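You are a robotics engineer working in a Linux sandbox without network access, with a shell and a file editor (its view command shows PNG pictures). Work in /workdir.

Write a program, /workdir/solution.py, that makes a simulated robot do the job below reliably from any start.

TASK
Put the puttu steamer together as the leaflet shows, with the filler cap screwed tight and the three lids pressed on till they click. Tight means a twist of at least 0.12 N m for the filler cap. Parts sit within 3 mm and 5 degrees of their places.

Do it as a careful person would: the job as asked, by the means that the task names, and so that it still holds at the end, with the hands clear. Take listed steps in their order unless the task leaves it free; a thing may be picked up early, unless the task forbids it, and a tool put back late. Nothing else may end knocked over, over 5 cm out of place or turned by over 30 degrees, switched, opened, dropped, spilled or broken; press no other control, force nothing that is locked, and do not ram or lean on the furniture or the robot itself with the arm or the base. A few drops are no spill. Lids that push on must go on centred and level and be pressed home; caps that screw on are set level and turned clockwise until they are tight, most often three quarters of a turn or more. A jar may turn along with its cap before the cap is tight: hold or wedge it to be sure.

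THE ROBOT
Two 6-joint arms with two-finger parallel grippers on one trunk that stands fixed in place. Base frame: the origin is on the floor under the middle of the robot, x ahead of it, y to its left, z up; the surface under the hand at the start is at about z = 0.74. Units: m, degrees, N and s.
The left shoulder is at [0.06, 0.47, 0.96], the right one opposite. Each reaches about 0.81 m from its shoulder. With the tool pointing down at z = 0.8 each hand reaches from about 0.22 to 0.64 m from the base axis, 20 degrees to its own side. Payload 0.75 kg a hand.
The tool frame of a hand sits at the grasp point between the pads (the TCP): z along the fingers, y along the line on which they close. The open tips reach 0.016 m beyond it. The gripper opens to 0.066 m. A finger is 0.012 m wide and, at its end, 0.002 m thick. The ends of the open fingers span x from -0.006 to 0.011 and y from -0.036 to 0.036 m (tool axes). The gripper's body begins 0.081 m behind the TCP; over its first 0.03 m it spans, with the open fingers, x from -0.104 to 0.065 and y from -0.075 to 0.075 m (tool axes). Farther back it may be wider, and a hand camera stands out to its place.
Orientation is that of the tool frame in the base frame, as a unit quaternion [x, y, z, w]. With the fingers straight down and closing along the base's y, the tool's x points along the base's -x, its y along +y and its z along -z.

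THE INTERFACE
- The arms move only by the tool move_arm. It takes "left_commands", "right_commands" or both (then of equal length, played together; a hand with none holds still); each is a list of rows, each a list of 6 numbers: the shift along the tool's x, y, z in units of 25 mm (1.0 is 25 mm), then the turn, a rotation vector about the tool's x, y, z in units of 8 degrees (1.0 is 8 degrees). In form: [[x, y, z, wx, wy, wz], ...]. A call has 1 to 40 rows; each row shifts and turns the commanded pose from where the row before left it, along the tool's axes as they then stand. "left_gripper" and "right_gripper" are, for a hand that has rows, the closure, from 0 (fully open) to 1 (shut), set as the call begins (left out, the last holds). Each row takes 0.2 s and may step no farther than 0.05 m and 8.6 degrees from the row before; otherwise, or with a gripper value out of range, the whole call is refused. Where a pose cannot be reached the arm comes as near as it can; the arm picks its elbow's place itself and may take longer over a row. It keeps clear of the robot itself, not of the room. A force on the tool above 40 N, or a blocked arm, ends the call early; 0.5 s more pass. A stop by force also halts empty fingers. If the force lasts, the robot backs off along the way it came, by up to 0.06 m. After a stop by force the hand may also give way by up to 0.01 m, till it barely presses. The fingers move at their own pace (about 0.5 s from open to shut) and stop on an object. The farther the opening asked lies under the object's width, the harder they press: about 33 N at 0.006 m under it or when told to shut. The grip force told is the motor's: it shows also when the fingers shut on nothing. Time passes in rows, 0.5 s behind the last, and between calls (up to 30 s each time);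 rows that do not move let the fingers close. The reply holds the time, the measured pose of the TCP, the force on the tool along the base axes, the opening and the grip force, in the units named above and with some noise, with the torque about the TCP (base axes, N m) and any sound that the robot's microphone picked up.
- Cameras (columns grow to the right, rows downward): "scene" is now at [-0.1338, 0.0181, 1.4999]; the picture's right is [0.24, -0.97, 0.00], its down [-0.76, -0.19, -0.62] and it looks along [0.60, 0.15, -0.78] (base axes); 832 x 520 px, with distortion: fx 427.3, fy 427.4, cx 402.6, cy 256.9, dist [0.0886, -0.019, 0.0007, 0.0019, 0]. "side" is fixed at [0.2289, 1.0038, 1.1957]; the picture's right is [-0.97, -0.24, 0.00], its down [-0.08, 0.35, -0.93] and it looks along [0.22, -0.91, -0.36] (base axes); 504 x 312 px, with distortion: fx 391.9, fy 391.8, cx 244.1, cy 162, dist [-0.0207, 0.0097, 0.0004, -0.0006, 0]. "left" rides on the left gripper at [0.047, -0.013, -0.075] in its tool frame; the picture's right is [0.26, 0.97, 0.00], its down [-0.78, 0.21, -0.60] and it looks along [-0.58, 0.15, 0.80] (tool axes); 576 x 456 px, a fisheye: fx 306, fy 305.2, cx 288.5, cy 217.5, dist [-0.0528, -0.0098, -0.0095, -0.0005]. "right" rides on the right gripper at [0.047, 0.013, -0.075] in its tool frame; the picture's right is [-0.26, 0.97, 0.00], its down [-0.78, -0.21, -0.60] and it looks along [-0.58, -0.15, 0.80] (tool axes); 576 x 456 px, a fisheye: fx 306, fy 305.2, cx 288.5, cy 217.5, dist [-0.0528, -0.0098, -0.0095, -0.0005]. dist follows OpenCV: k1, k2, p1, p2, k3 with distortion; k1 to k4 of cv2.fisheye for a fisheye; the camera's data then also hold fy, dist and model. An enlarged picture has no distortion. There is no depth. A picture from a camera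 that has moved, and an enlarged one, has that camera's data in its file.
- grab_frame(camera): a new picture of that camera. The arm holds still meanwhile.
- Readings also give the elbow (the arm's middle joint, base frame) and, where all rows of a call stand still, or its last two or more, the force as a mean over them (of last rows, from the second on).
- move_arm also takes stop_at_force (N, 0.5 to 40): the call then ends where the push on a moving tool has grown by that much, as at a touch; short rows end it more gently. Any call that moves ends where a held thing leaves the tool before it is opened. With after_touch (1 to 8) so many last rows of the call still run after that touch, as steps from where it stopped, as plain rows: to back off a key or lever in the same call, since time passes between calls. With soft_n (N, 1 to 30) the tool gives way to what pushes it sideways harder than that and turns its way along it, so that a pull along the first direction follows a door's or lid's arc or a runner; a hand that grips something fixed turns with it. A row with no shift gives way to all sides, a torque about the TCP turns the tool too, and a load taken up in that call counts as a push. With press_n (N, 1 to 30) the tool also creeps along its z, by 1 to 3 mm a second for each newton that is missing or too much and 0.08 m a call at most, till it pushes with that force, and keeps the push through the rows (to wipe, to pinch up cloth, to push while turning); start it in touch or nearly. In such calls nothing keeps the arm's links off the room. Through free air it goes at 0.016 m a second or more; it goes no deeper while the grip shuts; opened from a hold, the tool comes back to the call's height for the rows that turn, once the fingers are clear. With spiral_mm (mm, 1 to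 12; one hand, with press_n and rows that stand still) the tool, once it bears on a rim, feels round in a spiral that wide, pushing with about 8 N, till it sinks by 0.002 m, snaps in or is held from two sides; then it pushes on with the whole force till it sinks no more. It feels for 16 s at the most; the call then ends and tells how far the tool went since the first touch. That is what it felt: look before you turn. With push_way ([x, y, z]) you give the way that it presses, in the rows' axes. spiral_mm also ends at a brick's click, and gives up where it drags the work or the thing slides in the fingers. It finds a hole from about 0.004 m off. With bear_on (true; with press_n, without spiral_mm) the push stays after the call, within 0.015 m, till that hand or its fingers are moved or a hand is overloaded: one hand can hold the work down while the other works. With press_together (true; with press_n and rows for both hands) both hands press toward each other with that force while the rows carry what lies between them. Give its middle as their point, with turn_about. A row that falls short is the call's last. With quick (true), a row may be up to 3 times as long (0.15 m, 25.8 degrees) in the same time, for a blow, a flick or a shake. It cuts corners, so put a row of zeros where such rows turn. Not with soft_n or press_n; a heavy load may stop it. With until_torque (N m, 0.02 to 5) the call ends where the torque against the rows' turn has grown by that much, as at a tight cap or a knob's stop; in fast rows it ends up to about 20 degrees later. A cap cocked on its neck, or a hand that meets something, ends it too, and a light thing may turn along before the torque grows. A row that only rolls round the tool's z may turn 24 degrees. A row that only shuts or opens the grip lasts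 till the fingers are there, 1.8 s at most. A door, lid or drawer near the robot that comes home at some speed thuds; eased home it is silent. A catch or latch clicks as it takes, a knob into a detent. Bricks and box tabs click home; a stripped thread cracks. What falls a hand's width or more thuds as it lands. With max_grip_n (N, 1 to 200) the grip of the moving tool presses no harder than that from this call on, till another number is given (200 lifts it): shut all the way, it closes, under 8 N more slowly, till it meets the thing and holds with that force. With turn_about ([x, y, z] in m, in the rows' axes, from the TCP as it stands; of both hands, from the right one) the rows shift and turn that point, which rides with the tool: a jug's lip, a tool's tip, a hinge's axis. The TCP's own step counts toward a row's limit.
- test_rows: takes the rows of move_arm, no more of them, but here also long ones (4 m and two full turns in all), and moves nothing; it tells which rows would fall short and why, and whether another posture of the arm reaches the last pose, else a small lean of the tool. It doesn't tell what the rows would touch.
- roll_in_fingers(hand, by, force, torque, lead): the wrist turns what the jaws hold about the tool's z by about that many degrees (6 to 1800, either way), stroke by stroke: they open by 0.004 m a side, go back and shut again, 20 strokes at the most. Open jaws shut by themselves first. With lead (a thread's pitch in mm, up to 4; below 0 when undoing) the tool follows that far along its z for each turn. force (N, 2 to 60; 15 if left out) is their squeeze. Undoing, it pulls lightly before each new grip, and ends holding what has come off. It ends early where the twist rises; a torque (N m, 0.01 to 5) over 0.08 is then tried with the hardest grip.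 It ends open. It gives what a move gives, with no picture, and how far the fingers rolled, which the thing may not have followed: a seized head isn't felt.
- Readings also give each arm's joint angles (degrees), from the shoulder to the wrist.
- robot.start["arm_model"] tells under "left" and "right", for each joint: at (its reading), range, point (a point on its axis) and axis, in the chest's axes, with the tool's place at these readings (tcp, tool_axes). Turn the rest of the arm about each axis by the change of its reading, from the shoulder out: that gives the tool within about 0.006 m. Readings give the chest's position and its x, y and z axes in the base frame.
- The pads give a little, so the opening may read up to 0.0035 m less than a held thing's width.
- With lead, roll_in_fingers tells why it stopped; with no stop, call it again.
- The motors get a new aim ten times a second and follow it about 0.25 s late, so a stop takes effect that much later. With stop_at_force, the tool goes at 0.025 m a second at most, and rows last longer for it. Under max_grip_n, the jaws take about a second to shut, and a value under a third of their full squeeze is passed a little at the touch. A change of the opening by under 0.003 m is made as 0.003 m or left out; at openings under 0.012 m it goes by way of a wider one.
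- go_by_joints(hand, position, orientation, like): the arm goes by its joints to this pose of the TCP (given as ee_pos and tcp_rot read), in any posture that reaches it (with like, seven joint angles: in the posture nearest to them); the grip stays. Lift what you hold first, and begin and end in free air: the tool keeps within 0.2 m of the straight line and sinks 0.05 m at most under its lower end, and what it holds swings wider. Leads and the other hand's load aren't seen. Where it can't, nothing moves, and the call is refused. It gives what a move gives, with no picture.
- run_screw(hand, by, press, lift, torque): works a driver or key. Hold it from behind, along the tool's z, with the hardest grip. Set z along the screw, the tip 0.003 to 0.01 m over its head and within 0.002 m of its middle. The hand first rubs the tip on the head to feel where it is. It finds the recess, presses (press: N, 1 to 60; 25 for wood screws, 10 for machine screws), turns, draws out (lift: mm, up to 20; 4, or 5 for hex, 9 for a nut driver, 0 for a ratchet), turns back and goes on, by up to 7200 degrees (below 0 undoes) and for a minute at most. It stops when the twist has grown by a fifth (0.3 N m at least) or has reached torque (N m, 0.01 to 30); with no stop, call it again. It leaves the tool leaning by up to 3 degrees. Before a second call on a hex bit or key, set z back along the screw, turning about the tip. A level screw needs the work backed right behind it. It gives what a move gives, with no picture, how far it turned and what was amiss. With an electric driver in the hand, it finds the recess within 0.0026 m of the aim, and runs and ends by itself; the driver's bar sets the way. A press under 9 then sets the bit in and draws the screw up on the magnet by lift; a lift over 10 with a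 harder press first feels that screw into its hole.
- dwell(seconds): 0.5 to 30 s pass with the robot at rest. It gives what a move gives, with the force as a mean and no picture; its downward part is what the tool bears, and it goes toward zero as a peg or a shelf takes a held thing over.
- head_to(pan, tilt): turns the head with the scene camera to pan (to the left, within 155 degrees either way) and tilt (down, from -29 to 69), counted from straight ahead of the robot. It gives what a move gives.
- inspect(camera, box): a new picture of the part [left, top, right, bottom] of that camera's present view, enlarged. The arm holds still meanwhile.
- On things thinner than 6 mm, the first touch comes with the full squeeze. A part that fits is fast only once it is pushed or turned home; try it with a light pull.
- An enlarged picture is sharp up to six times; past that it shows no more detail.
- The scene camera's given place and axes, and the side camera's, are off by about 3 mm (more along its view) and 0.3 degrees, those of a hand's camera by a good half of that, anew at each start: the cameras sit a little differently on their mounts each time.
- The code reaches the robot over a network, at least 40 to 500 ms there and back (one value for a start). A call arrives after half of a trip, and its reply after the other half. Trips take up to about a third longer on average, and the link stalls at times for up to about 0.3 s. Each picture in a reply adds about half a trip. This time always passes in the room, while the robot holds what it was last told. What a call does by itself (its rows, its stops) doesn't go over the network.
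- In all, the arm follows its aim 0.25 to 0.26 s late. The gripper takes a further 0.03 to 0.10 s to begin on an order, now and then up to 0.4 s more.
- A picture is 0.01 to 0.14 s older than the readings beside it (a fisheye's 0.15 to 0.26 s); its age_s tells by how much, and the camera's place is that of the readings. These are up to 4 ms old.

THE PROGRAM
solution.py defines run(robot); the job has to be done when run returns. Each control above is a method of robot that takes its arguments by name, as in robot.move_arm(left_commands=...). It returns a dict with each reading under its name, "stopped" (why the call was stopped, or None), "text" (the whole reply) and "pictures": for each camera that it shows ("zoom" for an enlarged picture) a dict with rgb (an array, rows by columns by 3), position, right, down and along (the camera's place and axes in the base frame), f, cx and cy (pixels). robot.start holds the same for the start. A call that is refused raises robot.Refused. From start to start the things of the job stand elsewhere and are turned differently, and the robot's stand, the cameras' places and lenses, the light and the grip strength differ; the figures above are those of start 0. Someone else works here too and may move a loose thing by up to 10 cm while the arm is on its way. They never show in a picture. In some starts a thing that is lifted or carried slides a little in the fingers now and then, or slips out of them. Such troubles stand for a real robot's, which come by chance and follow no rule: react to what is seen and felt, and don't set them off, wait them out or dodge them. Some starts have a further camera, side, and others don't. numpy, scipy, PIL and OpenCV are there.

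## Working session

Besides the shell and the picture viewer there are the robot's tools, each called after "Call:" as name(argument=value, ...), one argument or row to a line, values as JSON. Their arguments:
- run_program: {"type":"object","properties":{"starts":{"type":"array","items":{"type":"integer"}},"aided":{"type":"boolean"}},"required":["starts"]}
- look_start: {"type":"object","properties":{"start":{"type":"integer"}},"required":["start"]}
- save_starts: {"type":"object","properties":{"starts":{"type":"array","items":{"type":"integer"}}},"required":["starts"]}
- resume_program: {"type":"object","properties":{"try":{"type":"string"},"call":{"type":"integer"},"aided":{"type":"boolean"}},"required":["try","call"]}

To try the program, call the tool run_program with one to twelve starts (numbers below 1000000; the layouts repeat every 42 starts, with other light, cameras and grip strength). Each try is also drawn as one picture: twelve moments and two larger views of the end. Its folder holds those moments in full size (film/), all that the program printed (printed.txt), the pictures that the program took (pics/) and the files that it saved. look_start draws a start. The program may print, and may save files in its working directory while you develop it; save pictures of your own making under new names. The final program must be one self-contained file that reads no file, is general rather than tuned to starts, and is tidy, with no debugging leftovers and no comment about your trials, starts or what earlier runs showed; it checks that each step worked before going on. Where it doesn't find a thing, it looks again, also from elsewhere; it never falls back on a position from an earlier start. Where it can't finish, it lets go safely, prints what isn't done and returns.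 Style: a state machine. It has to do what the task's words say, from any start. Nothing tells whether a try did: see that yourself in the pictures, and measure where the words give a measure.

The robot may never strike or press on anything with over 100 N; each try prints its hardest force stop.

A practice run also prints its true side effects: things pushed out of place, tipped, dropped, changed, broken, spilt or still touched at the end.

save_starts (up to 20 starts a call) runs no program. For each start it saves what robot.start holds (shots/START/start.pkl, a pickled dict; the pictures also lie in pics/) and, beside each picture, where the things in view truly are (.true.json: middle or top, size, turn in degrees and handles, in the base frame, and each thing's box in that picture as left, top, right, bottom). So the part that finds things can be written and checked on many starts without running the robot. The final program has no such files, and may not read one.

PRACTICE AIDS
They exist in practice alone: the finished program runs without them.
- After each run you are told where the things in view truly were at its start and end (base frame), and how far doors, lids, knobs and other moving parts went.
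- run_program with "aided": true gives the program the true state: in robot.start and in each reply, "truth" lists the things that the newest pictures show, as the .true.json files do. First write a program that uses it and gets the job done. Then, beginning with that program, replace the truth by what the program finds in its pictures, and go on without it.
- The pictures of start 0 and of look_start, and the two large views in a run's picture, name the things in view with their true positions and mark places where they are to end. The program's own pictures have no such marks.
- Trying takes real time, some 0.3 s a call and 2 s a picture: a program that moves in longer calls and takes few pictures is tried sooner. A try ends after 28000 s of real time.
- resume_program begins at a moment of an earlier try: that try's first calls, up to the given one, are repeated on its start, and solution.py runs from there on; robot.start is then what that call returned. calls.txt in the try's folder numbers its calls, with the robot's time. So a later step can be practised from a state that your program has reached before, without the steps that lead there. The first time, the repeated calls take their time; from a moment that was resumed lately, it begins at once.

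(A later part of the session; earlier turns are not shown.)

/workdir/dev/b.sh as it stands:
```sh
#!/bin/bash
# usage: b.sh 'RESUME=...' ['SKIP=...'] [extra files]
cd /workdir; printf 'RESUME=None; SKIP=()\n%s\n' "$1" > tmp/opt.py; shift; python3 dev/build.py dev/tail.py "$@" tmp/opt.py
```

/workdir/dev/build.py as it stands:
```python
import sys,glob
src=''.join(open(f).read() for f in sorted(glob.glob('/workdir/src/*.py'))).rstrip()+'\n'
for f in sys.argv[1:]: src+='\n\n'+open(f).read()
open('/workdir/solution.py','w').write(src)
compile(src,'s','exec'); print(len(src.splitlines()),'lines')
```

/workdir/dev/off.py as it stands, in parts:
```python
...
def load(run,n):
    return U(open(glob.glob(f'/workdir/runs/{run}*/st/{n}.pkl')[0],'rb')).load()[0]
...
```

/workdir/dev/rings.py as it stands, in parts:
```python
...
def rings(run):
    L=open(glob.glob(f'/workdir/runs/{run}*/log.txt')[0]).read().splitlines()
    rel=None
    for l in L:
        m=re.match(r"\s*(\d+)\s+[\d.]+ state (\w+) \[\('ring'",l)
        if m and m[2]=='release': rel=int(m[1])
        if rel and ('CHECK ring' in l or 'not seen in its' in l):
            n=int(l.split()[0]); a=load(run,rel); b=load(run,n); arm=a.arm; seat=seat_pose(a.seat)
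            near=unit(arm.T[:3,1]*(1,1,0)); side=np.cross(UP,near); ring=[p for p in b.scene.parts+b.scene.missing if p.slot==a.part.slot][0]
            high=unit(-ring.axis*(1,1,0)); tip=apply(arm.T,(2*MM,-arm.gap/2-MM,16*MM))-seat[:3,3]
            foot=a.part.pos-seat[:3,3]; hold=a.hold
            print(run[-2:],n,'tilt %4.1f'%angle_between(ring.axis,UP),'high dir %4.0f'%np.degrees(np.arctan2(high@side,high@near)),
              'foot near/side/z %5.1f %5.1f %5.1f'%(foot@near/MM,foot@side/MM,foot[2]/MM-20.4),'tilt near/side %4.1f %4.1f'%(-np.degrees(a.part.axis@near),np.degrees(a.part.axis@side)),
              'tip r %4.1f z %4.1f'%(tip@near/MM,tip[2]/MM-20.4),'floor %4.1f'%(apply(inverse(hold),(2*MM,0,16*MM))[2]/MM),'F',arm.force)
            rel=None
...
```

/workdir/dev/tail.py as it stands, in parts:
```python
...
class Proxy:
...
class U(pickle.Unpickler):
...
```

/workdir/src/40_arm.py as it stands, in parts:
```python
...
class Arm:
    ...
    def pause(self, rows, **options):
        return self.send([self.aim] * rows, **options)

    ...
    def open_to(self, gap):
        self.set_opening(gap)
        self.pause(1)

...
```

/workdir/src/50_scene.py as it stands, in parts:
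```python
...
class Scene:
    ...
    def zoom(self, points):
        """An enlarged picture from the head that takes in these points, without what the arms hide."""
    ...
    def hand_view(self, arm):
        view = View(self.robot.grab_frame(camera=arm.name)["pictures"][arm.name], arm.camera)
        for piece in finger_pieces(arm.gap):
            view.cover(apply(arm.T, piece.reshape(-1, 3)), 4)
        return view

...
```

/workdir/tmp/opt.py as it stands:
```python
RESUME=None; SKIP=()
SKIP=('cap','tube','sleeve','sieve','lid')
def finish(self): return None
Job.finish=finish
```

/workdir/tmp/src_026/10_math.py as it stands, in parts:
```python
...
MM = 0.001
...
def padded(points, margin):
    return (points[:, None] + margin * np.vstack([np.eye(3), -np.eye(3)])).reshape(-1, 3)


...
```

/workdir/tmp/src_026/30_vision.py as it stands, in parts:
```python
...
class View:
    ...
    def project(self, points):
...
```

Call:
run_program(
  starts=[62,63,64,65,66,67,68,69,70,71,72,73],
)

```text
start 62: the program ran to its end; ended at 257 s after 132 calls; force stops 0; side effects: none; picture: runs/027_start62/film.png
truly, at the start (base frame, m): puttu pot middle [0.481, 0.167, 0.794], turned 91.0 degrees; nozzle plate middle [0.503, 0.385, 0.774], turned -74.0 degrees; sealing ring middle [0.346, 0.446, 0.755], turned -177.0 degrees; puttu tube middle [0.557, 0.007, 0.827], turned 91.0 degrees; coir sleeve middle [0.433, 0.005, 0.777], turned -154.0 degrees; stemmed sieve middle [0.541, 0.562, 0.814], turned -30.0 degrees; sealing ring middle [0.33, 0.365, 0.755], turned 91.0 degrees; puttu tube middle [0.579, -0.069, 0.827], turned 176.0 degrees; coir sleeve middle [0.474, -0.088, 0.777], turned -168.0 degrees; stemmed sieve middle [0.472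, 0.542, 0.814], turned 91.0 degrees; sealing ring middle [0.301, 0.03, 0.755], turned 67.0 degrees; puttu tube middle [0.572, -0.204, 0.827], turned 166.0 degrees; coir sleeve middle [0.465, -0.218, 0.777], turned 58.0 degrees; stemmed sieve middle [0.36, 0.539, 0.814], turned -141.0 degrees; filler cap middle [0.501, 0.002, 0.759], turned 83.0 degrees; tube lid middle [0.319, 0.133, 0.765], turned -43.0 degrees
truly, at the end (base frame, m): puttu pot middle [0.48, 0.169, 0.794], turned 92.0 degrees; nozzle plate middle [0.482, 0.169, 0.852], turned -73.0 degrees; sealing ring middle [0.531, 0.184, 0.843], turned 155.0 degrees; puttu tube middle [0.557, 0.007, 0.827], turned 91.0 degrees; coir sleeve middle [0.433, 0.005, 0.777], turned -154.0 degrees; stemmed sieve middle [0.541, 0.562, 0.814], turned -30.0 degrees; sealing ring middle [0.471, 0.118, 0.843], turned 108.0 degrees; puttu tube middle [0.579, -0.069, 0.827], turned 176.0 degrees; coir sleeve middle [0.474, -0.088, 0.777], turned -168.0 degrees; stemmed sieve middle [0.472, 0.542, 0.814], turned 91.0 degrees; sealing ring middle [0.443, 0.205, 0.843], turned 104.0 degrees; puttu tube middle [0.572, -0.204, 0.827], turned 166.0 degrees; coir sleeve middle [0.465, -0.218, 0.777], turned 58.0 degrees; stemmed sieve middle [0.36, 0.539, 0.814], turned -141.0 degrees; filler cap middle [0.501, 0.002, 0.759], turned 83.0 degrees; tube lid middle [0.319, 0.133, 0.765], turned -43.0 degrees
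check: the ring doesn't sit in its place
check: the ring doesn't sit in its place
The steamer is put together.
todo [] 0 wall 555

start 63: the program ran to its end; ended at 238 s after 121 calls; force stops 0; side effects: none; picture: runs/027_start63/film.png
truly, at the start (base frame, m): puttu pot middle [0.542, 0.128, 0.794], turned 90.0 degrees; nozzle plate middle [0.567, 0.346, 0.774], turned -75.0 degrees; sealing ring middle [0.394, 0.418, 0.755], turned 90.0 degrees; puttu tube middle [0.6, -0.046, 0.827], turned 102.0 degrees; coir sleeve middle [0.37, 0.046, 0.777], turned -83.0 degrees; stemmed sieve middle [0.599, 0.488, 0.814], turned 88.0 degrees; sealing ring middle [0.374, 0.286, 0.755], turned 72.0 degrees; puttu tube middle [0.663, -0.127, 0.827], turned -87.0 degrees; coir sleeve middle [0.507, -0.127, 0.777], turned 90.0 degrees; stemmed sieve middle [0.537, 0.503, 0.814], turned 90.0 degrees; sealing ring middle [0.371, 0.193, 0.755], turned 56.0 degrees; puttu tube middle [0.635, -0.26, 0.827], turned 150.0 degrees; coir sleeve middle [0.546, -0.229, 0.777], turned -1.0 degrees; stemmed sieve middle [0.412, 0.529, 0.814], turned 143.0 degrees; filler cap middle [0.387, 0.128, 0.759], turned 90.0 degrees; tube lid middle [0.402, -0.032, 0.765], turned 90.0 degrees
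truly, at the end (base frame, m): puttu pot middle [0.528, 0.142, 0.794], turned 91.0 degrees; nozzle plate middle [0.529, 0.141, 0.852], turned -72.0 degrees; sealing ring middle [0.578, 0.156, 0.843], turned -23.0 degrees; puttu tube middle [0.6, -0.046, 0.827], turned 102.0 degrees; coir sleeve middle [0.37, 0.046, 0.777], turned -83.0 degrees; stemmed sieve middle [0.599, 0.488, 0.814], turned 88.0 degrees; sealing ring middle [0.518, 0.09, 0.843], turned 154.0 degrees; puttu tube middle [0.663, -0.127, 0.827], turned -87.0 degrees; coir sleeve middle [0.507, -0.127, 0.777], turned 90.0 degrees; stemmed sieve middle [0.537, 0.503, 0.814], turned 90.0 degrees; sealing ring middle [0.49, 0.176, 0.843], turned 33.0 degrees; puttu tube middle [0.635, -0.26, 0.827], turned 150.0 degrees; coir sleeve middle [0.546, -0.229, 0.777], turned -1.0 degrees; stemmed sieve middle [0.412, 0.529, 0.814], turned 143.0 degrees; filler cap middle [0.387, 0.128, 0.759], turned 90.0 degrees; tube lid middle [0.402, -0.032, 0.765], turned 90.0 degrees
check: the ring doesn't sit in its place
check: the ring doesn't sit in its place
The steamer is put together.
todo [] 0 wall 492

start 64: the program ran to its end; ended at 203 s after 110 calls; force stops 0; side effects: none; picture: runs/027_start64/film.png
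truly, at the start (base frame, m): puttu pot middle [0.492, 0.179, 0.794], turned 90.0 degrees; nozzle plate middle [0.517, 0.397, 0.774], turned -75.0 degrees; sealing ring middle [0.313, 0.501, 0.755], turned 73.0 degrees; puttu tube middle [0.548, 0.027, 0.827], turned 80.0 degrees; coir sleeve middle [0.428, 0.024, 0.777], turned -73.0 degrees; stemmed sieve middle [0.544, 0.58, 0.814], turned 175.0 degrees; sealing ring middle [0.344, 0.379, 0.755], turned 90.0 degrees; puttu tube middle [0.614, -0.078, 0.827], turned -164.0 degrees; coir sleeve middle [0.457, -0.076, 0.777], turned 90.0 degrees; stemmed sieve middle [0.451, 0.555, 0.814], turned -89.0 degrees; sealing ring middle [0.336, 0.253, 0.755], turned 179.0 degrees; puttu tube middle [0.599, -0.161, 0.827], turned 101.0 degrees; coir sleeve middle [0.418, -0.193, 0.777], turned -138.0 degrees; stemmed sieve middle [0.364, 0.584, 0.814], turned 119.0 degrees; filler cap middle [0.32, 0.142, 0.759], turned 51.0 degrees; tube lid middle [0.318, 0.054, 0.765], turned 134.0 degrees
truly, at the end (base frame, m): puttu pot middle [0.491, 0.18, 0.794], turned 90.0 degrees; nozzle plate middle [0.491, 0.181, 0.852], turned -71.0 degrees; sealing ring middle [0.54, 0.197, 0.843], turned 11.0 degrees; puttu tube middle [0.548, 0.027, 0.827], turned 80.0 degrees; coir sleeve middle [0.428, 0.024, 0.777], turned -73.0 degrees; stemmed sieve middle [0.544, 0.58, 0.814], turned 175.0 degrees; sealing ring middle [0.481, 0.13, 0.843], turned 70.0 degrees; puttu tube middle [0.614, -0.078, 0.827], turned -164.0 degrees; coir sleeve middle [0.457, -0.076, 0.777], turned 90.0 degrees; stemmed sieve middle [0.451, 0.555, 0.814], turned -89.0 degrees; sealing ring middle [0.451, 0.215, 0.843], turned 168.0 degrees; puttu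 tube middle [0.599, -0.161, 0.827], turned 101.0 degrees; coir sleeve middle [0.418, -0.193, 0.777], turned -138.0 degrees; stemmed sieve middle [0.364, 0.584, 0.814], turned 119.0 degrees; filler cap middle [0.32, 0.142, 0.759], turned 51.0 degrees; tube lid middle [0.318, 0.054, 0.765], turned 134.0 degrees
check: the ring doesn't sit in its place
The steamer is put together.
todo [] 0 wall 425

start 65: the program ran to its end; ended at 348 s after 150 calls; force stops 0; side effects: none; picture: runs/027_start65/film.png
truly, at the start (base frame, m): puttu pot middle [0.492, 0.178, 0.794], turned 90.0 degrees; nozzle plate middle [0.49, 0.4, 0.774], turned -9.0 degrees; sealing ring middle [0.321, 0.5, 0.755], turned -35.0 degrees; puttu tube middle [0.573, 0.005, 0.827], turned -78.0 degrees; coir sleeve middle [0.457, 0.018, 0.777], turned 90.0 degrees; stemmed sieve middle [0.604, 0.557, 0.814], turned 52.0 degrees; sealing ring middle [0.344, 0.378, 0.755], turned 90.0 degrees; puttu tube middle [0.655, -0.089, 0.815], turned 109.0 degrees; coir sleeve middle [0.457, -0.077, 0.777], turned 90.0 degrees; stemmed sieve middle [0.482, 0.572, 0.814], turned 14.0 degrees; sealing ring middle [0.344, 0.288, 0.755], turned 90.0 degrees; puttu tube middle [0.603, -0.183, 0.827], turned 114.0 degrees; coir sleeve middle [0.428, -0.189, 0.777], turned -81.0 degrees; stemmed sieve middle [0.416, 0.585, 0.814], turned 122.0 degrees; filler cap middle [0.35, 0.018, 0.759], turned 157.0 degrees; tube lid middle [0.326, 0.111, 0.765], turned 60.0 degrees
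truly, at the end (base frame, m): puttu pot middle [0.489, 0.164, 0.794], turned 91.0 degrees; nozzle plate middle [0.489, 0.162, 0.852], turned -55.0 degrees; sealing ring middle [0.494, 0.111, 0.843], turned -115.0 degrees; puttu tube middle [0.573, 0.005, 0.827], turned -78.0 degrees; coir sleeve middle [0.457, 0.018, 0.777], turned 90.0 degrees; stemmed sieve middle [0.604, 0.557, 0.814], turned 51.0 degrees; sealing ring middle [0.532, 0.193, 0.843], turned 58.0 degrees; puttu tube middle [0.655, -0.089, 0.815], turned 109.0 degrees; coir sleeve middle [0.457, -0.077, 0.777], turned 90.0 degrees; stemmed sieve middle [0.482, 0.572, 0.814], turned 14.0 degrees; sealing ring middle [0.441, 0.185, 0.843], turned 83.0 degrees; puttu tube middle [0.603, -0.183, 0.827], turned 114.0 degrees; coir sleeve middle [0.428, -0.189, 0.777], turned -81.0 degrees; stemmed sieve middle [0.416, 0.585, 0.814], turned 122.0 degrees; filler cap middle [0.35, 0.018, 0.759], turned 157.0 degrees; tube lid middle [0.326, 0.111, 0.765], turned 60.0 degrees
check: the ring doesn't sit in its place
check: the ring doesn't sit in its place
The steamer is put together.
todo [] 0 wall 651

start 66: the program ran to its end; ended at 249 s after 124 calls; force stops 0; side effects: none; picture: runs/027_start66/film.png
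truly, at the start (base frame, m): puttu pot middle [0.492, 0.178, 0.794], turned 90.0 degrees; nozzle plate middle [0.517, 0.396, 0.774], turned -75.0 degrees; sealing ring middle [0.309, 0.396, 0.755], turned -86.0 degrees; puttu tube middle [0.567, 0.018, 0.827], turned 90.0 degrees; coir sleeve middle [0.457, 0.018, 0.777], turned 90.0 degrees; stemmed sieve middle [0.584, 0.578, 0.814], turned -68.0 degrees; sealing ring middle [0.308, 0.585, 0.755], turned -14.0 degrees; puttu tube middle [0.529, -0.075, 0.827], turned 87.0 degrees; coir sleeve middle [0.457, -0.077, 0.777], turned 90.0 degrees; stemmed sieve middle [0.487, 0.553, 0.814], turned 90.0 degrees; sealing ring middle [0.349, 0.211, 0.755], turned 94.0 degrees; puttu tube middle [0.52, -0.164, 0.827], turned 85.0 degrees; coir sleeve middle [0.428, -0.171, 0.777], turned 175.0 degrees; stemmed sieve middle [0.336, 0.506, 0.814], turned 173.0 degrees; filler cap middle [0.333, 0.103, 0.759], turned -147.0 degrees; tube lid middle [0.318, 0.031, 0.765], turned 167.0 degrees
truly, at the end (base frame, m): puttu pot middle [0.5, 0.17, 0.794], turned 89.0 degrees; nozzle plate middle [0.501, 0.17, 0.852], turned -73.0 degrees; sealing ring middle [0.551, 0.186, 0.843], turned -69.0 degrees; puttu tube middle [0.567, 0.018, 0.827], turned 90.0 degrees; coir sleeve middle [0.457, 0.018, 0.777], turned 90.0 degrees; stemmed sieve middle [0.584, 0.578, 0.814], turned -68.0 degrees; sealing ring middle [0.489, 0.119, 0.843], turned -57.0 degrees; puttu tube middle [0.529, -0.075, 0.827], turned 87.0 degrees; coir sleeve middle [0.457, -0.077, 0.777], turned 90.0 degrees; stemmed sieve middle [0.487, 0.553, 0.814], turned 90.0 degrees; sealing ring middle [0.464, 0.204, 0.843], turned 62.0 degrees; puttu tube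 middle [0.52, -0.164, 0.827], turned 85.0 degrees; coir sleeve middle [0.428, -0.171, 0.777], turned 175.0 degrees; stemmed sieve middle [0.336, 0.506, 0.814], turned 173.0 degrees; filler cap middle [0.333, 0.103, 0.759], turned -147.0 degrees; tube lid middle [0.318, 0.031, 0.765], turned 167.0 degrees
check: the ring doesn't sit in its place
The steamer is put together.
todo [] 0 wall 521

start 67: the program ran to its end; ended at 244 s after 111 calls; force stops 0; side effects: none; picture: runs/027_start67/film.png
truly, at the start (base frame, m): puttu pot middle [0.491, 0.183, 0.794], turned 89.0 degrees; nozzle plate middle [0.521, 0.401, 0.774], turned -76.0 degrees; sealing ring middle [0.332, 0.499, 0.755], turned -35.0 degrees; puttu tube middle [0.563, 0.022, 0.827], turned 89.0 degrees; coir sleeve middle [0.477, 0.018, 0.777], turned -121.0 degrees; stemmed sieve middle [0.586, 0.576, 0.814], turned 76.0 degrees; sealing ring middle [0.335, 0.385, 0.755], turned -176.0 degrees; puttu tube middle [0.592, -0.053, 0.827], turned 87.0 degrees; coir sleeve middle [0.448, -0.106, 0.777], turned 149.0 degrees; stemmed sieve middle [0.511, 0.561, 0.814], turned 37.0 degrees; sealing ring middle [0.328, 0.262, 0.755], turned -119.0 degrees; puttu tube middle [0.578, -0.19, 0.827], turned 92.0 degrees; coir sleeve middle [0.476, -0.202, 0.777], turned -165.0 degrees; stemmed sieve middle [0.413, 0.581, 0.814], turned 9.0 degrees; filler cap middle [0.295, 0.119, 0.759], turned 164.0 degrees; tube lid middle [0.334, 0.055, 0.765], turned -1.0 degrees
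truly, at the end (base frame, m): puttu pot middle [0.491, 0.183, 0.794], turned 89.0 degrees; nozzle plate middle [0.491, 0.181, 0.852], turned -73.0 degrees; sealing ring middle [0.54, 0.197, 0.843], turned -138.0 degrees; puttu tube middle [0.563, 0.022, 0.827], turned 89.0 degrees; coir sleeve middle [0.477, 0.018, 0.777], turned -121.0 degrees; stemmed sieve middle [0.586, 0.576, 0.814], turned 76.0 degrees; sealing ring middle [0.48, 0.131, 0.843], turned 157.0 degrees; puttu tube middle [0.592, -0.053, 0.827], turned 87.0 degrees; coir sleeve middle [0.448, -0.106, 0.777], turned 149.0 degrees; stemmed sieve middle [0.511, 0.561, 0.814], turned 37.0 degrees; sealing ring middle [0.452, 0.217, 0.843], turned -113.0 degrees; puttu tube middle [0.578, -0.19, 0.827], turned 92.0 degrees; coir sleeve middle [0.476, -0.202, 0.777], turned -165.0 degrees; stemmed sieve middle [0.413, 0.581, 0.814], turned 9.0 degrees; filler cap middle [0.295, 0.119, 0.759], turned 164.0 degrees; tube lid middle [0.334, 0.055, 0.765], turned -1.0 degrees
check: the ring doesn't sit in its place
The steamer is put together.
todo [] 0 wall 456

start 68: the program ran to its end; ended at 210 s after 103 calls; force stops 0; side effects: none; picture: runs/027_start68/film.png
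truly, at the start (base frame, m): puttu pot middle [0.495, 0.174, 0.794], turned 90.0 degrees; nozzle plate middle [0.497, 0.413, 0.774], turned 8.0 degrees; sealing ring middle [0.323, 0.57, 0.755], turned -178.0 degrees; puttu tube middle [0.57, 0.014, 0.827], turned 90.0 degrees; coir sleeve middle [0.46, 0.014, 0.777], turned 90.0 degrees; stemmed sieve middle [0.598, 0.575, 0.814], turned -32.0 degrees; sealing ring middle [0.35, 0.389, 0.755], turned -161.0 degrees; puttu tube middle [0.568, -0.063, 0.827], turned -100.0 degrees; coir sleeve middle [0.43, -0.099, 0.777], turned -99.0 degrees; stemmed sieve middle [0.491, 0.549, 0.814], turned 90.0 degrees; sealing ring middle [0.347, 0.285, 0.755], turned 90.0 degrees; puttu tube middle [0.575, -0.223, 0.827], turned -19.0 degrees; coir sleeve middle [0.481, -0.208, 0.777], turned 73.0 degrees; stemmed sieve middle [0.411, 0.549, 0.814], turned 90.0 degrees; filler cap middle [0.344, 0.217, 0.759], turned 111.0 degrees; tube lid middle [0.322, 0.042, 0.765], turned -162.0 degrees
truly, at the end (base frame, m): puttu pot middle [0.494, 0.17, 0.794], turned 90.0 degrees; nozzle plate middle [0.493, 0.169, 0.852], turned -57.0 degrees; sealing ring middle [0.496, 0.117, 0.843], turned 124.0 degrees; puttu tube middle [0.57, 0.014, 0.827], turned 90.0 degrees; coir sleeve middle [0.46, 0.014, 0.777], turned 90.0 degrees; stemmed sieve middle [0.598, 0.575, 0.814], turned -32.0 degrees; sealing ring middle [0.537, 0.197, 0.843], turned 178.0 degrees; puttu tube middle [0.568, -0.063, 0.827], turned -100.0 degrees; coir sleeve middle [0.43, -0.099, 0.777], turned -99.0 degrees; stemmed sieve middle [0.491, 0.549, 0.814], turned 90.0 degrees; sealing ring middle [0.446, 0.192, 0.843], turned 83.0 degrees; puttu tube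 middle [0.575, -0.223, 0.827], turned -19.0 degrees; coir sleeve middle [0.481, -0.208, 0.777], turned 73.0 degrees; stemmed sieve middle [0.411, 0.549, 0.814], turned 90.0 degrees; filler cap middle [0.344, 0.217, 0.759], turned 111.0 degrees; tube lid middle [0.322, 0.042, 0.765], turned -162.0 degrees
The steamer is put together.
todo [] 0 wall 421

start 69: the program ran to its end; ended at 262 s after 135 calls; force stops 0; side effects: none; picture: runs/027_start69/film.png
truly, at the start (base frame, m): puttu pot middle [0.492, 0.078, 0.794], turned 90.0 degrees; nozzle plate middle [0.517, 0.296, 0.774], turned -75.0 degrees; sealing ring middle [0.318, 0.451, 0.755], turned -17.0 degrees; puttu tube middle [0.567, -0.082, 0.827], turned 90.0 degrees; coir sleeve middle [0.474, -0.075, 0.777], turned -28.0 degrees; stemmed sieve middle [0.567, 0.453, 0.814], turned 90.0 degrees; sealing ring middle [0.344, 0.278, 0.755], turned 90.0 degrees; puttu tube middle [0.578, -0.171, 0.827], turned -18.0 degrees; coir sleeve middle [0.48, -0.234, 0.777], turned -120.0 degrees; stemmed sieve middle [0.472, 0.468, 0.814], turned 168.0 degrees; sealing ring middle [0.344, 0.188, 0.755], turned 90.0 degrees; puttu tube middle [0.591, -0.327, 0.827], turned -170.0 degrees; coir sleeve middle [0.508, -0.331, 0.777], turned 73.0 degrees; stemmed sieve middle [0.404, 0.485, 0.814], turned 170.0 degrees; filler cap middle [0.335, 0.012, 0.759], turned -161.0 degrees; tube lid middle [0.352, -0.082, 0.765], turned 90.0 degrees
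truly, at the end (base frame, m): puttu pot middle [0.487, 0.103, 0.794], turned 97.0 degrees; nozzle plate middle [0.488, 0.102, 0.852], turned -75.0 degrees; sealing ring middle [0.538, 0.116, 0.843], turned -123.0 degrees; puttu tube middle [0.567, -0.082, 0.827], turned 90.0 degrees; coir sleeve middle [0.474, -0.075, 0.777], turned -28.0 degrees; stemmed sieve middle [0.567, 0.453, 0.814], turned 90.0 degrees; sealing ring middle [0.475, 0.052, 0.843], turned -169.0 degrees; puttu tube middle [0.578, -0.171, 0.827], turned -18.0 degrees; coir sleeve middle [0.48, -0.234, 0.777], turned -120.0 degrees; stemmed sieve middle [0.472, 0.468, 0.814], turned 168.0 degrees; sealing ring middle [0.451, 0.138, 0.843], turned 78.0 degrees; puttu tube middle [0.591, -0.327, 0.827], turned -170.0 degrees; coir sleeve middle [0.508, -0.331, 0.777], turned 73.0 degrees; stemmed sieve middle [0.404, 0.485, 0.814], turned 170.0 degrees; filler cap middle [0.335, 0.012, 0.759], turned -161.0 degrees; tube lid middle [0.352, -0.082, 0.765], turned 90.0 degrees
check: the ring doesn't sit in its place
check: the ring doesn't sit in its place
The steamer is put together.
todo [] 0 wall 574

start 70: the program ran to its end; ended at 424 s after 231 calls; force stops 0; side effects: none; picture: runs/027_start70/film.png
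truly, at the start (base frame, m): puttu pot middle [0.442, 0.228, 0.794], turned 90.0 degrees; nozzle plate middle [0.467, 0.446, 0.774], turned -75.0 degrees; sealing ring middle [0.294, 0.518, 0.755], turned 90.0 degrees; puttu tube middle [0.517, 0.068, 0.827], turned 90.0 degrees; coir sleeve middle [0.411, 0.058, 0.777], turned 95.0 degrees; stemmed sieve middle [0.512, 0.631, 0.814], turned -65.0 degrees; sealing ring middle [0.29, 0.413, 0.755], turned 87.0 degrees; puttu tube middle [0.555, -0.005, 0.827], turned -173.0 degrees; coir sleeve middle [0.422, -0.078, 0.777], turned 166.0 degrees; stemmed sieve middle [0.437, 0.603, 0.814], turned 90.0 degrees; sealing ring middle [0.295, 0.299, 0.755], turned -4.0 degrees; puttu tube middle [0.55, -0.146, 0.827], turned 97.0 degrees; coir sleeve middle [0.389, -0.171, 0.777], turned 41.0 degrees; stemmed sieve middle [0.321, 0.62, 0.814], turned -99.0 degrees; filler cap middle [0.28, 0.202, 0.759], turned -64.0 degrees; tube lid middle [0.283, 0.127, 0.765], turned 135.0 degrees
truly, at the end (base frame, m): puttu pot middle [0.441, 0.227, 0.794], turned 91.0 degrees; nozzle plate middle [0.442, 0.225, 0.852], turned -69.0 degrees; sealing ring middle [0.434, 0.173, 0.843], turned 52.0 degrees; puttu tube middle [0.517, 0.068, 0.827], turned 90.0 degrees; coir sleeve middle [0.411, 0.058, 0.777], turned 95.0 degrees; stemmed sieve middle [0.512, 0.631, 0.814], turned -65.0 degrees; sealing ring middle [0.49, 0.244, 0.843], turned 65.0 degrees; puttu tube middle [0.555, -0.005, 0.827], turned -173.0 degrees; coir sleeve middle [0.422, -0.078, 0.777], turned 166.0 degrees; stemmed sieve middle [0.437, 0.603, 0.814], turned 90.0 degrees; sealing ring middle [0.435, 0.174, 0.85], turned -3.0 degrees; puttu tube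 middle [0.55, -0.146, 0.827], turned 97.0 degrees; coir sleeve middle [0.389, -0.171, 0.777], turned 41.0 degrees; stemmed sieve middle [0.321, 0.62, 0.814], turned -99.0 degrees; filler cap middle [0.28, 0.202, 0.759], turned -64.0 degrees; tube lid middle [0.283, 0.127, 0.765], turned 135.0 degrees
hook: the left arm was stopped: stopped in row 13 (left hand): the held thing left the tool; the commanded pose is now the measured one
check: the ring doesn't sit in its place
check: the ring doesn't sit in its place
check: the ring doesn't sit in its place
check: the ring doesn't sit in its place
check: the ring doesn't sit in its place
check: the ring doesn't sit in its place
check: the ring doesn't sit in its place
check: the ring doesn't sit in its place
check: the ring doesn't sit in its place
Not done: ring 2, ring 3
todo [('ring', 1)] 2 wall 765

start 71: the program ran to its end; ended at 194 s after 106 calls; force stops 0; side effects: none; picture: runs/027_start71/film.png
truly, at the start (base frame, m): puttu pot middle [0.493, 0.19, 0.794], turned 92.0 degrees; nozzle plate middle [0.511, 0.409, 0.774], turned -73.0 degrees; sealing ring middle [0.331, 0.373, 0.755], turned 77.0 degrees; puttu tube middle [0.605, 0.009, 0.827], turned 116.0 degrees; coir sleeve middle [0.463, 0.029, 0.777], turned 92.0 degrees; stemmed sieve middle [0.388, 0.567, 0.814], turned -55.0 degrees; sealing ring middle [0.35, 0.176, 0.755], turned 105.0 degrees; puttu tube middle [0.622, -0.078, 0.827], turned 109.0 degrees; coir sleeve middle [0.466, -0.066, 0.777], turned 92.0 degrees; stemmed sieve middle [0.475, 0.565, 0.814], turned 92.0 degrees; sealing ring middle [0.334, 0.285, 0.755], turned -53.0 degrees; puttu tube middle [0.547, -0.211, 0.827], turned -91.0 degrees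; coir sleeve middle [0.46, -0.201, 0.777], turned -76.0 degrees; stemmed sieve middle [0.315, 0.573, 0.814], turned -32.0 degrees; filler cap middle [0.301, -0.04, 0.759], turned -53.0 degrees; tube lid middle [0.355, -0.133, 0.765], turned -165.0 degrees
truly, at the end (base frame, m): puttu pot middle [0.498, 0.178, 0.794], turned 89.0 degrees; nozzle plate middle [0.499, 0.178, 0.852], turned -75.0 degrees; sealing ring middle [0.548, 0.191, 0.843], turned 60.0 degrees; puttu tube middle [0.605, 0.009, 0.827], turned 116.0 degrees; coir sleeve middle [0.463, 0.029, 0.777], turned 92.0 degrees; stemmed sieve middle [0.388, 0.567, 0.814], turned -55.0 degrees; sealing ring middle [0.463, 0.215, 0.843], turned 103.0 degrees; puttu tube middle [0.622, -0.078, 0.827], turned 109.0 degrees; coir sleeve middle [0.466, -0.066, 0.777], turned 92.0 degrees; stemmed sieve middle [0.475, 0.565, 0.814], turned 92.0 degrees; sealing ring middle [0.485, 0.128, 0.843], turned -78.0 degrees; puttu tube middle [0.547, -0.211, 0.827], turned -91.0 degrees; coir sleeve middle [0.46, -0.201, 0.777], turned -76.0 degrees; stemmed sieve middle [0.315, 0.573, 0.814], turned -32.0 degrees; filler cap middle [0.301, -0.04, 0.759], turned -53.0 degrees; tube lid middle [0.355, -0.133, 0.765], turned -165.0 degrees
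The steamer is put together.
todo [] 0 wall 415

start 72: the program ran to its end; ended at 255 s after 135 calls; force stops 0; side effects: none; picture: runs/027_start72/film.png
truly, at the start (base frame, m): puttu pot middle [0.48, 0.116, 0.794], turned 90.0 degrees; nozzle plate middle [0.505, 0.334, 0.774], turned -75.0 degrees; sealing ring middle [0.3, 0.416, 0.755], turned -20.0 degrees; puttu tube middle [0.555, -0.044, 0.827], turned 90.0 degrees; coir sleeve middle [0.445, -0.044, 0.777], turned 90.0 degrees; stemmed sieve middle [0.555, 0.491, 0.814], turned 90.0 degrees; sealing ring middle [0.318, 0.302, 0.755], turned -98.0 degrees; puttu tube middle [0.555, -0.139, 0.827], turned 90.0 degrees; coir sleeve middle [0.415, -0.136, 0.777], turned -94.0 degrees; stemmed sieve middle [0.478, 0.524, 0.814], turned 44.0 degrees; sealing ring middle [0.332, 0.226, 0.755], turned 90.0 degrees; puttu tube middle [0.595, -0.262, 0.827], turned -35.0 degrees; coir sleeve middle [0.474, -0.238, 0.777], turned -54.0 degrees; stemmed sieve middle [0.38, 0.503, 0.814], turned 21.0 degrees; filler cap middle [0.35, 0.071, 0.759], turned 110.0 degrees; tube lid middle [0.337, 0.009, 0.765], turned 86.0 degrees
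truly, at the end (base frame, m): puttu pot middle [0.48, 0.113, 0.794], turned 89.0 degrees; nozzle plate middle [0.479, 0.111, 0.852], turned -79.0 degrees; sealing ring middle [0.529, 0.121, 0.843], turned -124.0 degrees; puttu tube middle [0.555, -0.044, 0.827], turned 90.0 degrees; coir sleeve middle [0.445, -0.044, 0.777], turned 90.0 degrees; stemmed sieve middle [0.555, 0.491, 0.814], turned 90.0 degrees; sealing ring middle [0.461, 0.062, 0.843], turned -126.0 degrees; puttu tube middle [0.555, -0.139, 0.827], turned 90.0 degrees; coir sleeve middle [0.415, -0.136, 0.777], turned -94.0 degrees; stemmed sieve middle [0.478, 0.524, 0.814], turned 44.0 degrees; sealing ring middle [0.444, 0.152, 0.843], turned 77.0 degrees; puttu tube middle [0.595, -0.262, 0.827], turned -35.0 degrees; coir sleeve middle [0.474, -0.238, 0.777], turned -54.0 degrees; stemmed sieve middle [0.38, 0.503, 0.814], turned 21.0 degrees; filler cap middle [0.35, 0.071, 0.759], turned 110.0 degrees; tube lid middle [0.337, 0.009, 0.765], turned 86.0 degrees
check: the ring doesn't sit in its place
check: the ring doesn't sit in its place
The steamer is put together.
todo [] 0 wall 547

start 73: the program ran to its end; ended at 177 s after 104 calls; force stops 0; side effects: none; picture: runs/027_start73/film.png
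truly, at the start (base frame, m): puttu pot middle [0.488, 0.169, 0.794], turned 90.0 degrees; nozzle plate middle [0.514, 0.387, 0.774], turned -75.0 degrees; sealing ring middle [0.357, 0.473, 0.755], turned -162.0 degrees; puttu tube middle [0.562, 0.009, 0.827], turned 90.0 degrees; coir sleeve middle [0.442, 0.021, 0.777], turned 105.0 degrees; stemmed sieve middle [0.565, 0.544, 0.814], turned 90.0 degrees; sealing ring middle [0.341, 0.37, 0.755], turned 90.0 degrees; puttu tube middle [0.561, -0.071, 0.827], turned 16.0 degrees; coir sleeve middle [0.402, -0.075, 0.777], turned -151.0 degrees; stemmed sieve middle [0.449, 0.558, 0.814], turned 173.0 degrees; sealing ring middle [0.34, 0.28, 0.755], turned 90.0 degrees; puttu tube middle [0.561, -0.181, 0.827], turned 90.0 degrees; coir sleeve middle [0.473, -0.196, 0.777], turned -177.0 degrees; stemmed sieve middle [0.309, 0.575, 0.814], turned -174.0 degrees; filler cap middle [0.301, 0.21, 0.759], turned 26.0 degrees; tube lid middle [0.319, -0.042, 0.765], turned -88.0 degrees
truly, at the end (base frame, m): puttu pot middle [0.489, 0.168, 0.794], turned 90.0 degrees; nozzle plate middle [0.49, 0.167, 0.852], turned -73.0 degrees; sealing ring middle [0.54, 0.182, 0.843], turned -146.0 degrees; puttu tube middle [0.562, 0.009, 0.827], turned 90.0 degrees; coir sleeve middle [0.442, 0.021, 0.777], turned 105.0 degrees; stemmed sieve middle [0.565, 0.544, 0.814], turned 90.0 degrees; sealing ring middle [0.478, 0.116, 0.843], turned 64.0 degrees; puttu tube middle [0.561, -0.071, 0.827], turned 16.0 degrees; coir sleeve middle [0.402, -0.075, 0.777], turned -151.0 degrees; stemmed sieve middle [0.449, 0.558, 0.814], turned 173.0 degrees; sealing ring middle [0.451, 0.203, 0.843], turned 85.0 degrees; puttu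 tube middle [0.561, -0.181, 0.827], turned 90.0 degrees; coir sleeve middle [0.473, -0.196, 0.777], turned -177.0 degrees; stemmed sieve middle [0.309, 0.575, 0.814], turned -174.0 degrees; filler cap middle [0.301, 0.21, 0.759], turned 26.0 degrees; tube lid middle [0.319, -0.042, 0.765], turned -88.0 degrees
The steamer is put together.
todo [] 0 wall 383
```

```bash
cd /workdir; python3 dev/rings.py $(ls runs | grep ^027) | sed 's/^/ /' | awk '{print}' | cut -c1-170 > tmp/r27.txt; sed -i 's/foot near\/side\/z/foot/; s/tilt near\/side/tl/' tmp/r27.txt; cat tmp/r27.txt
```

```text
 62 69 tilt  0.6 high dir  -73 foot   0.5  -1.1  -4.3 tl  2.0  0.1 tip r 21.4 z  0.6 floor  4.2 F [-5.2  4.  -2.2]
 62 86 tilt 27.2 high dir  -33 foot   0.9   0.4  -5.1 tl  2.1  0.0 tip r 21.8 z  0.6 floor  4.9 F [ 1.8 -0.3 -0.2]
 62 104 tilt  0.2 high dir  125 foot   0.6   1.0  -3.8 tl  2.1 -0.3 tip r 21.6 z  0.7 floor  3.7 F [-0.9  0.5 -0.8]
 62 124 tilt 16.7 high dir  -17 foot  -1.6   0.8  -2.3 tl  1.6 -0.8 tip r 19.6 z  2.3 floor  4.0 F [-2.4  2.3  0.8]
 63 68 tilt  0.3 high dir -143 foot   1.0  -0.2  -3.2 tl  2.0 -0.1 tip r 21.9 z  3.1 floor  5.6 F [ 3.7 -3.  -0.9]
 63 87 tilt  0.5 high dir   62 foot   1.1   0.6  -3.9 tl  1.7 -0.3 tip r 22.1 z  1.0 floor  4.3 F [ 1.3 -1.7 -0.7]
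 63 105 tilt 15.4 high dir   36 foot  -0.4  -0.2  -3.4 tl  2.0  0.4 tip r 20.5 z  2.2 floor  4.9 F [-3.7  2.  -1.5]
 64 67 tilt  0.7 high dir  -98 foot  -0.2  -0.3  -3.5 tl  1.9  0.0 tip r 20.6 z  1.3 floor  4.1 F [-4.   1.6 -1.6]
 64 84 tilt  0.4 high dir -134 foot   1.0   0.2  -4.8 tl  2.0 -0.0 tip r 21.9 z  0.3 floor  4.4 F [-2.   2.5 -1.3]
 64 102 tilt 14.4 high dir   63 foot  -0.4  -1.1  -3.5 tl  1.6  0.2 tip r 20.4 z  2.7 floor  5.6 F [ 0.1  0.1 -1.9]
 65 73 tilt 22.0 high dir   72 foot  -1.3  -3.7  -1.9 tl  2.0  0.8 tip r 19.9 z  3.1 floor  4.3 F [ 6.3 -4.   4.1]
 65 101 tilt  0.2 high dir -169 foot   0.8  -0.4  -3.6 tl  1.7  0.2 tip r 22.1 z  1.7 floor  4.6 F [ 5.  -2.5  0.3]
 65 122 tilt  0.6 high dir -169 foot   1.5   0.6  -3.9 tl  2.0 -0.1 tip r 22.7 z  0.8 floor  4.0 F [ 4.4 -2.2 -0.2]
 65 142 tilt 15.8 high dir   70 foot  -1.3  -2.1  -2.4 tl  1.7  0.3 tip r 19.9 z  3.1 floor  4.8 F [ 0.3 -0.3  2.4]
 66 65 tilt  0.4 high dir -148 foot   0.3  -0.8  -3.6 tl  2.0  0.1 tip r 20.9 z  1.7 floor  4.6 F [ 1.1 -0.6 -0.4]
 66 84 tilt 25.7 high dir  -19 foot   1.2  -0.8  -3.7 tl  1.7  0.1 tip r 22.0 z  0.5 floor  3.6 F [ 5.5 -4.  -0.5]
 66 102 tilt  0.4 high dir  107 foot  -0.3  -0.7  -3.2 tl  1.9  0.2 tip r 20.7 z  2.1 floor  4.5 F [ 8.4 -7.3  0.1]
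 66 124 tilt  0.5 high dir  -92 foot   1.4   0.9  -3.5 tl  2.3 -0.1 tip r 22.2 z  0.7 floor  3.4 F [ 4.2 -2.3  4. ]
 67 66 tilt  0.3 high dir -129 foot   1.3   0.7  -3.7 tl  2.0  0.1 tip r 22.4 z  1.9 floor  4.9 F [-1.   0.9 -1.4]
 67 84 tilt  0.3 high dir -153 foot   1.1   1.0  -5.2 tl  2.1  0.2 tip r 22.0 z  0.5 floor  5.0 F [ 8.2 -6.1  0.9]
 67 103 tilt 17.8 high dir   24 foot  -0.8  -0.4  -3.3 tl  1.5 -0.2 tip r 20.1 z  2.0 floor  4.8 F [ 2.7 -2.5  1.5]
 68 68 tilt  0.5 high dir  172 foot   1.0  -0.4  -4.0 tl  1.9  0.2 tip r 22.8 z  1.1 floor  4.3 F [-1.3 -0.3  0.3]
 68 85 tilt  0.7 high dir -161 foot   0.5   1.3  -4.9 tl  2.1 -0.3 tip r 21.8 z  2.1 floor  6.2 F [-6.   3.2 -2. ]
 68 103 tilt  0.2 high dir -112 foot  -0.0  -1.1  -3.2 tl  1.9  0.5 tip r 21.2 z  2.5 floor  5.0 F [ 2.4 -1.4  0.5]
 69 69 tilt 25.1 high dir   -8 foot   1.4   0.0  -5.2 tl  1.9 -0.0 tip r 22.3 z -0.5 floor  4.1 F [10.6 -8.6  2.3]
 69 89 tilt  1.2 high dir   73 foot   0.7   0.2  -4.2 tl  1.8  0.1 tip r 21.3 z  1.6 floor  5.0 F [-4.9  4.9 -2.3]
 69 106 tilt  0.1 high dir   11 foot   0.5   0.4  -3.9 tl  2.1 -0.1 tip r 21.2 z  1.2 floor  4.3 F [ 2.8 -3.7 -1.1]
 69 127 tilt 16.5 high dir   14 foot  -1.9  -0.9  -3.2 tl  1.9  0.4 tip r 19.0 z  1.9 floor  4.4 F [ 4.  -3.7  4. ]
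 70 65 tilt  0.9 high dir -129 foot   0.8   0.2  -3.8 tl  2.1  0.3 tip r 21.6 z  1.6 floor  4.7 F [ 5.1 -2.9  0. ]
 70 158 tilt  0.1 high dir  105 foot  -0.1  -0.6  -3.6 tl  1.9 -0.1 tip r 20.9 z  1.8 floor  4.7 F [-0.7  0.4 -0.3]
 71 70 tilt  0.4 high dir  113 foot   0.7   0.5  -4.8 tl  1.9 -0.0 tip r 21.5 z  0.7 floor  4.9 F [-4.3  2.3 -2. ]
 71 88 tilt  0.3 high dir  143 foot  -0.3   0.4  -3.6 tl  1.7 -0.1 tip r 20.7 z  1.9 floor  4.9 F [-4.8  4.6 -1.5]
 71 106 tilt  0.3 high dir  173 foot  -0.6   0.4  -4.0 tl  1.7  0.0 tip r 20.5 z  1.2 floor  4.6 F [ 2.4 -1.7  1.1]
 72 73 tilt 17.1 high dir  -49 foot  -1.7   1.3  -3.1 tl  2.3  0.6 tip r 19.2 z  1.7 floor  4.0 F [ 3.6 -4.4  1.4]
 72 107 tilt  0.5 high dir   77 foot   0.7   0.8  -4.3 tl  1.9 -0.1 tip r 21.7 z  0.9 floor  4.6 F [-1.1 -0.3 -1.8]
 72 127 tilt 17.0 high dir   28 foot  -1.3  -1.2  -2.9 tl  1.8  0.3 tip r 19.9 z  1.5 floor  3.7 F [ 2.4 -1.3  2.4]
 73 65 tilt  0.2 high dir   75 foot   0.4  -0.8  -3.7 tl  1.9  0.0 tip r 21.4 z  1.3 floor  4.3 F [ 8.2 -5.2  0.8]
 73 84 tilt  0.5 high dir   85 foot  -0.6   0.4  -4.2 tl  1.9 -0.1 tip r 20.4 z  0.8 floor  4.3 F [-6.1  4.4 -2.4]
 73 104 tilt  0.4 high dir -169 foot   0.4   0.5  -3.0 tl  2.3 -0.2 tip r 21.4 z  1.2 floor  3.4 F [-2.   0.2  0.8]
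```

```bash
cd /workdir; for p in 62:86 66:84 69:69 63:105 67:103 64:102; do s=${p%:*}; n=${p#*:}; awk -v n=$n '$1<=n && $1>=n-12' runs/027_start$s/log.txt | grep -E "hook \[|dip|state release" | cut -c1-130 | sed "s/^/$s /"; done; head -5 runs/027_start62/calls.txt; grep -E "TROUBLE|hook \[|grasp ring|seen" runs/027_start70/log.txt | sed -n 7,16p | cut -c1-160
```

```text
62   78  144.7 state hook [('ring', 1)] left cpu 20 wall 312
62   79  147.2 hook [-4.16 -1.3   1.76] [-0.55  0.66 -1.22  0.3   0.09  0.04] [-0.4  0.7  0.1]
62   80  149.3 hook [-0.72 -0.12  1.79] [-0.92 -0.82 -0.2   0.09  0.03 -0.15] [-1.2  1.1 -0.6]
62   81  152.6 hook [ 0.54  0.78 -5.07] [-0.15  0.57 -0.45  0.01 -0.05  0.16] [ 1.8 -0.3 -0.2]
62   81  152.6 state release [('ring', 1)] left cpu 20 wall 328
66   76  147.8 state hook [('ring', 1)] left cpu 22 wall 303
66   77  150.2 hook [-3.   -2.6   2.68] [ 1.02 -0.03 -0.34 -0.1   0.01 -0.15] [ 5.8 -6.   0.5]
66   78  152.2 hook [ 0.87 -1.37  4.11] [ 0.79 -1.29  2.13 -0.3  -0.35 -0.15] [-3.   2.4 -1.5]
66   79  155.5 hook [ 1.42 -0.14 -3.73] [ 1.07  0.03  0.18 -0.24 -0.    0.04] [ 5.5 -4.  -0.5]
66   79  155.5 state release [('ring', 1)] left cpu 22 wall 320
69   61  112.5 state hook [('ring', 0)] left cpu 16 wall 249
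69   62  115.0 hook [1.8  3.42 1.73] [-0.3  -0.57 -1.26  0.05  0.09  0.04] [ 7.  -5.6 -0.7]
69   63  117.2 hook [ 0.92 -0.77  2.35] [ 1.2  -0.17  0.32  0.06 -0.08  0.13] [ 1.7 -1.2  0.3]
69   64  120.4 hook [-0.65 -1.21 -5.17] [-0.25 -0.88 -0.76  0.07 -0.05  0.06] [10.6 -8.6  2.3]
69   64  120.4 state release [('ring', 0)] left cpu 16 wall 272
63   97  187.8 state hook [('ring', 2)] left cpu 23 wall 397
63   98  190.6 hook [-1.07 -3.77  2.25] [ 0.42  0.45 -0.71  0.21  0.24 -0.07] [ 3.3 -2.4 -0.4]
63   99  192.7 hook [ 1.2  -0.71  0.31] [ 1.25 -0.82 -1.68 -0.   -0.1  -0.05] [ 9.3 -9.   0.3]
63  100  196.0 hook [ 0.12 -0.49 -3.4 ] [ 0.17 -0.91  1.18 -0.1  -0.23 -0.14] [-3.7  2.  -1.5]
63  100  196.0 state release [('ring', 2)] left cpu 23 wall 415
67   93  204.5 state hook [('ring', 2)] left cpu 22 wall 385
67   94  207.2 hook [ 2.05 -3.43  0.38] [-0.17  0.39 -2.56  0.09  0.25 -0.15] [ 5.  -3.1 -0.2]
67   95  209.6 hook [-0.06  0.99  1.  ] [ 0.03  0.53 -0.96  0.14  0.04  0.01] [-1.   0.8 -2.6]
67   96  213.2 hook [ 0.9  -0.07 -3.09] [ 1.19  0.    1.37 -0.24 -0.23 -0.1 ] [ 0.3 -0.2  0.5]
67   97  215.7 dip [ 0.83 -0.13 -3.16] [ 0.   0.5 -0.3]
67   98  218.3 dip [ 0.75 -0.46 -3.29] [ 2.7 -2.5  1.5]
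67   98  218.3 state release [('ring', 2)] left cpu 22 wall 422
64   94  174.2 state hook [('ring', 2)] left cpu 22 wall 369
64   95  176.5 hook [ 0.87 -5.16  2.89] [ 1.07 -0.33 -0.11 -0.01  0.04 -0.15] [-1.   1.9 -1.6]
64   96  178.6 hook [ 1.17 -0.39  0.58] [ 1.33 -0.41 -1.45 -0.09 -0.13 -0.06] [ 6.3 -5.7 -0.9]
64   97  181.8 hook [ 1.09 -0.42 -3.48] [ 1.3  -0.39  0.98 -0.3  -0.24 -0.19] [ 0.1  0.1 -1.9]
64   97  181.8 state release [('ring', 2)] left cpu 22 wall 390
1 0.8 s go_by_joints
2 4.6 s move_arm
3 5.5 s go_by_joints
4 9.3 s move_arm
5 10.5 s head_to
  60  108.4 hook [ 0.72 -0.41 -3.79] [ 0.34  0.15  0.88 -0.31 -0.04 -0.01] [ 5.1 -2.9  0. ]
  69  123.3 grasp ring 0.0048 [-0.81  0.13 -0.17  0.14 -0.03  0.28]
  73  132.0 seen [ 0.12  0.48 37.04] [ 3.55  2.56 33.31] 8.5681 [3.82 0.43 3.55 0.11 8.62 0.01]
  74  138.6 state hook [('ring', 1)] left cpu 21 wall 295
  75  141.0 hook [-3.31  3.9   3.08] [-0.55  0.27  0.09 -0.04 -0.01 -0.26] [ 0.5 -0.9 -0.1]
  76  143.1 hook [-0.73  0.12  0.75] [-0.95 -0.01 -1.35  0.19  0.35 -0.09] [-3.3  1.9 -1.9]
  77  146.5 TROUBLE the left arm was stopped: stopped in row 13 (left hand): the held thing left the tool; the commanded pose is now the measured one
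 145  279.4 grasp ring 0.0052 [ 1.58 -0.22  0.57 -0.02 -0.12  0.15]
 149  288.1 seen [ 0.57  0.62 38.36] [ 0.82  0.64 39.64] 0.9368 [-0.4   0.32 -1.21  1.11 -0.16 -0.  ]
 150  292.3 state hook [('ring', 1)] left cpu 35 wall 533
```

```bash
cd /workdir; cat > tmp/x1.py <<'EOF'
TABLE={152.6:('027_start62',81),155.5:('027_start66',79),120.4:('027_start69',64),196.0:('027_start63',100),218.3:('027_start67',98),181.8:('027_start64',97)}
def run(robot):
    global ROBOT, T0
    T0 = time.time(); ROBOT = Proxy(robot)
    r,n=TABLE[min(TABLE,key=lambda t:abs(t-robot.start['t']))]
    ROBOT.n=n; job,name=U(open(f'/workdir/runs/{r}/st/{n}.pkl','rb')).load()
    arm,part=job.arm,job.part; P=padded(part.skin,0.012); c=part.middle
    def shot(tag):
        v=job.scene.zoom(P); cv2.imwrite(f'x_{tag}_head.png',v.rgb[...,::-1])
        h=job.scene.hand_view(arm); u,w=np.round(h.project(c)).astype(int)
        z=ROBOT.inspect(camera=arm.name,box=[int(u-100),int(w-79),int(u+100),int(w+79)])['pictures']['zoom']['rgb']; cv2.imwrite(f'x_{tag}_hand.png',z[...,::-1])
        print(tag,arm.gap,job.offset/MM if arm.load else '',(arm.pos-c)/MM,arm.force)
    shot('a')
    arm.open_to(0.0297); arm.pause(2)
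    shot('b')
EOF
dev/b.sh "" tmp/x1.py
```

```text
2023 lines
```

Call:
resume_program(
  try="027_start62",
  call=81,
)

```text
start 62: the program ran to its end; ended at 157 s after 8 calls; force stops 0; side effects: none; picture: runs/028_start62/film.png
truly, at the start (base frame, m): puttu pot middle [0.481, 0.167, 0.794], turned 91.0 degrees; nozzle plate middle [0.503, 0.385, 0.774], turned -74.0 degrees; sealing ring middle [0.346, 0.446, 0.755], turned -177.0 degrees; puttu tube middle [0.557, 0.007, 0.827], turned 91.0 degrees; coir sleeve middle [0.433, 0.005, 0.777], turned -154.0 degrees; stemmed sieve middle [0.541, 0.562, 0.814], turned -30.0 degrees; sealing ring middle [0.33, 0.365, 0.755], turned 91.0 degrees; puttu tube middle [0.579, -0.069, 0.827], turned 176.0 degrees; coir sleeve middle [0.474, -0.088, 0.777], turned -168.0 degrees; stemmed sieve middle [0.472, 0.542, 0.814], turned 91.0 degrees; sealing ring middle [0.301, 0.03, 0.755], turned 67.0 degrees; puttu tube middle [0.572, -0.204, 0.827], turned 166.0 degrees; coir sleeve middle [0.465, -0.218, 0.777], turned 58.0 degrees; stemmed sieve middle [0.36, 0.539, 0.814], turned -141.0 degrees; filler cap middle [0.501, 0.002, 0.759], turned 83.0 degrees; tube lid middle [0.319, 0.133, 0.765], turned -43.0 degrees
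truly, at the end (base frame, m): puttu pot middle [0.48, 0.169, 0.794], turned 92.0 degrees; nozzle plate middle [0.478, 0.168, 0.852], turned -73.0 degrees; sealing ring middle [0.528, 0.184, 0.843], turned 155.0 degrees; puttu tube middle [0.557, 0.007, 0.827], turned 91.0 degrees; coir sleeve middle [0.433, 0.005, 0.777], turned -154.0 degrees; stemmed sieve middle [0.541, 0.562, 0.814], turned -30.0 degrees; sealing ring middle [0.467, 0.118, 0.859], turned 69.0 degrees; puttu tube middle [0.579, -0.069, 0.827], turned 176.0 degrees; coir sleeve middle [0.474, -0.088, 0.777], turned -168.0 degrees; stemmed sieve middle [0.472, 0.542, 0.814], turned 91.0 degrees; sealing ring middle [0.301, 0.03, 0.755], turned 67.0 degrees; puttu tube middle [0.572, -0.204, 0.827], turned 166.0 degrees; coir sleeve middle [0.465, -0.218, 0.777], turned 58.0 degrees; stemmed sieve middle [0.36, 0.539, 0.814], turned -141.0 degrees; filler cap middle [0.501, 0.002, 0.759], turned 83.0 degrees; tube lid middle [0.319, 0.133, 0.765], turned -43.0 degrees
a 0.0051 [ 0.54  0.78 15.33] [17.71 16.47 18.29] [ 1.8 -0.3 -0.2]
b 0.0291 [ 5.63  3.16 16.76] [21.43 20.65 19.76] [ 1.4 -0.8 -0.5]
```

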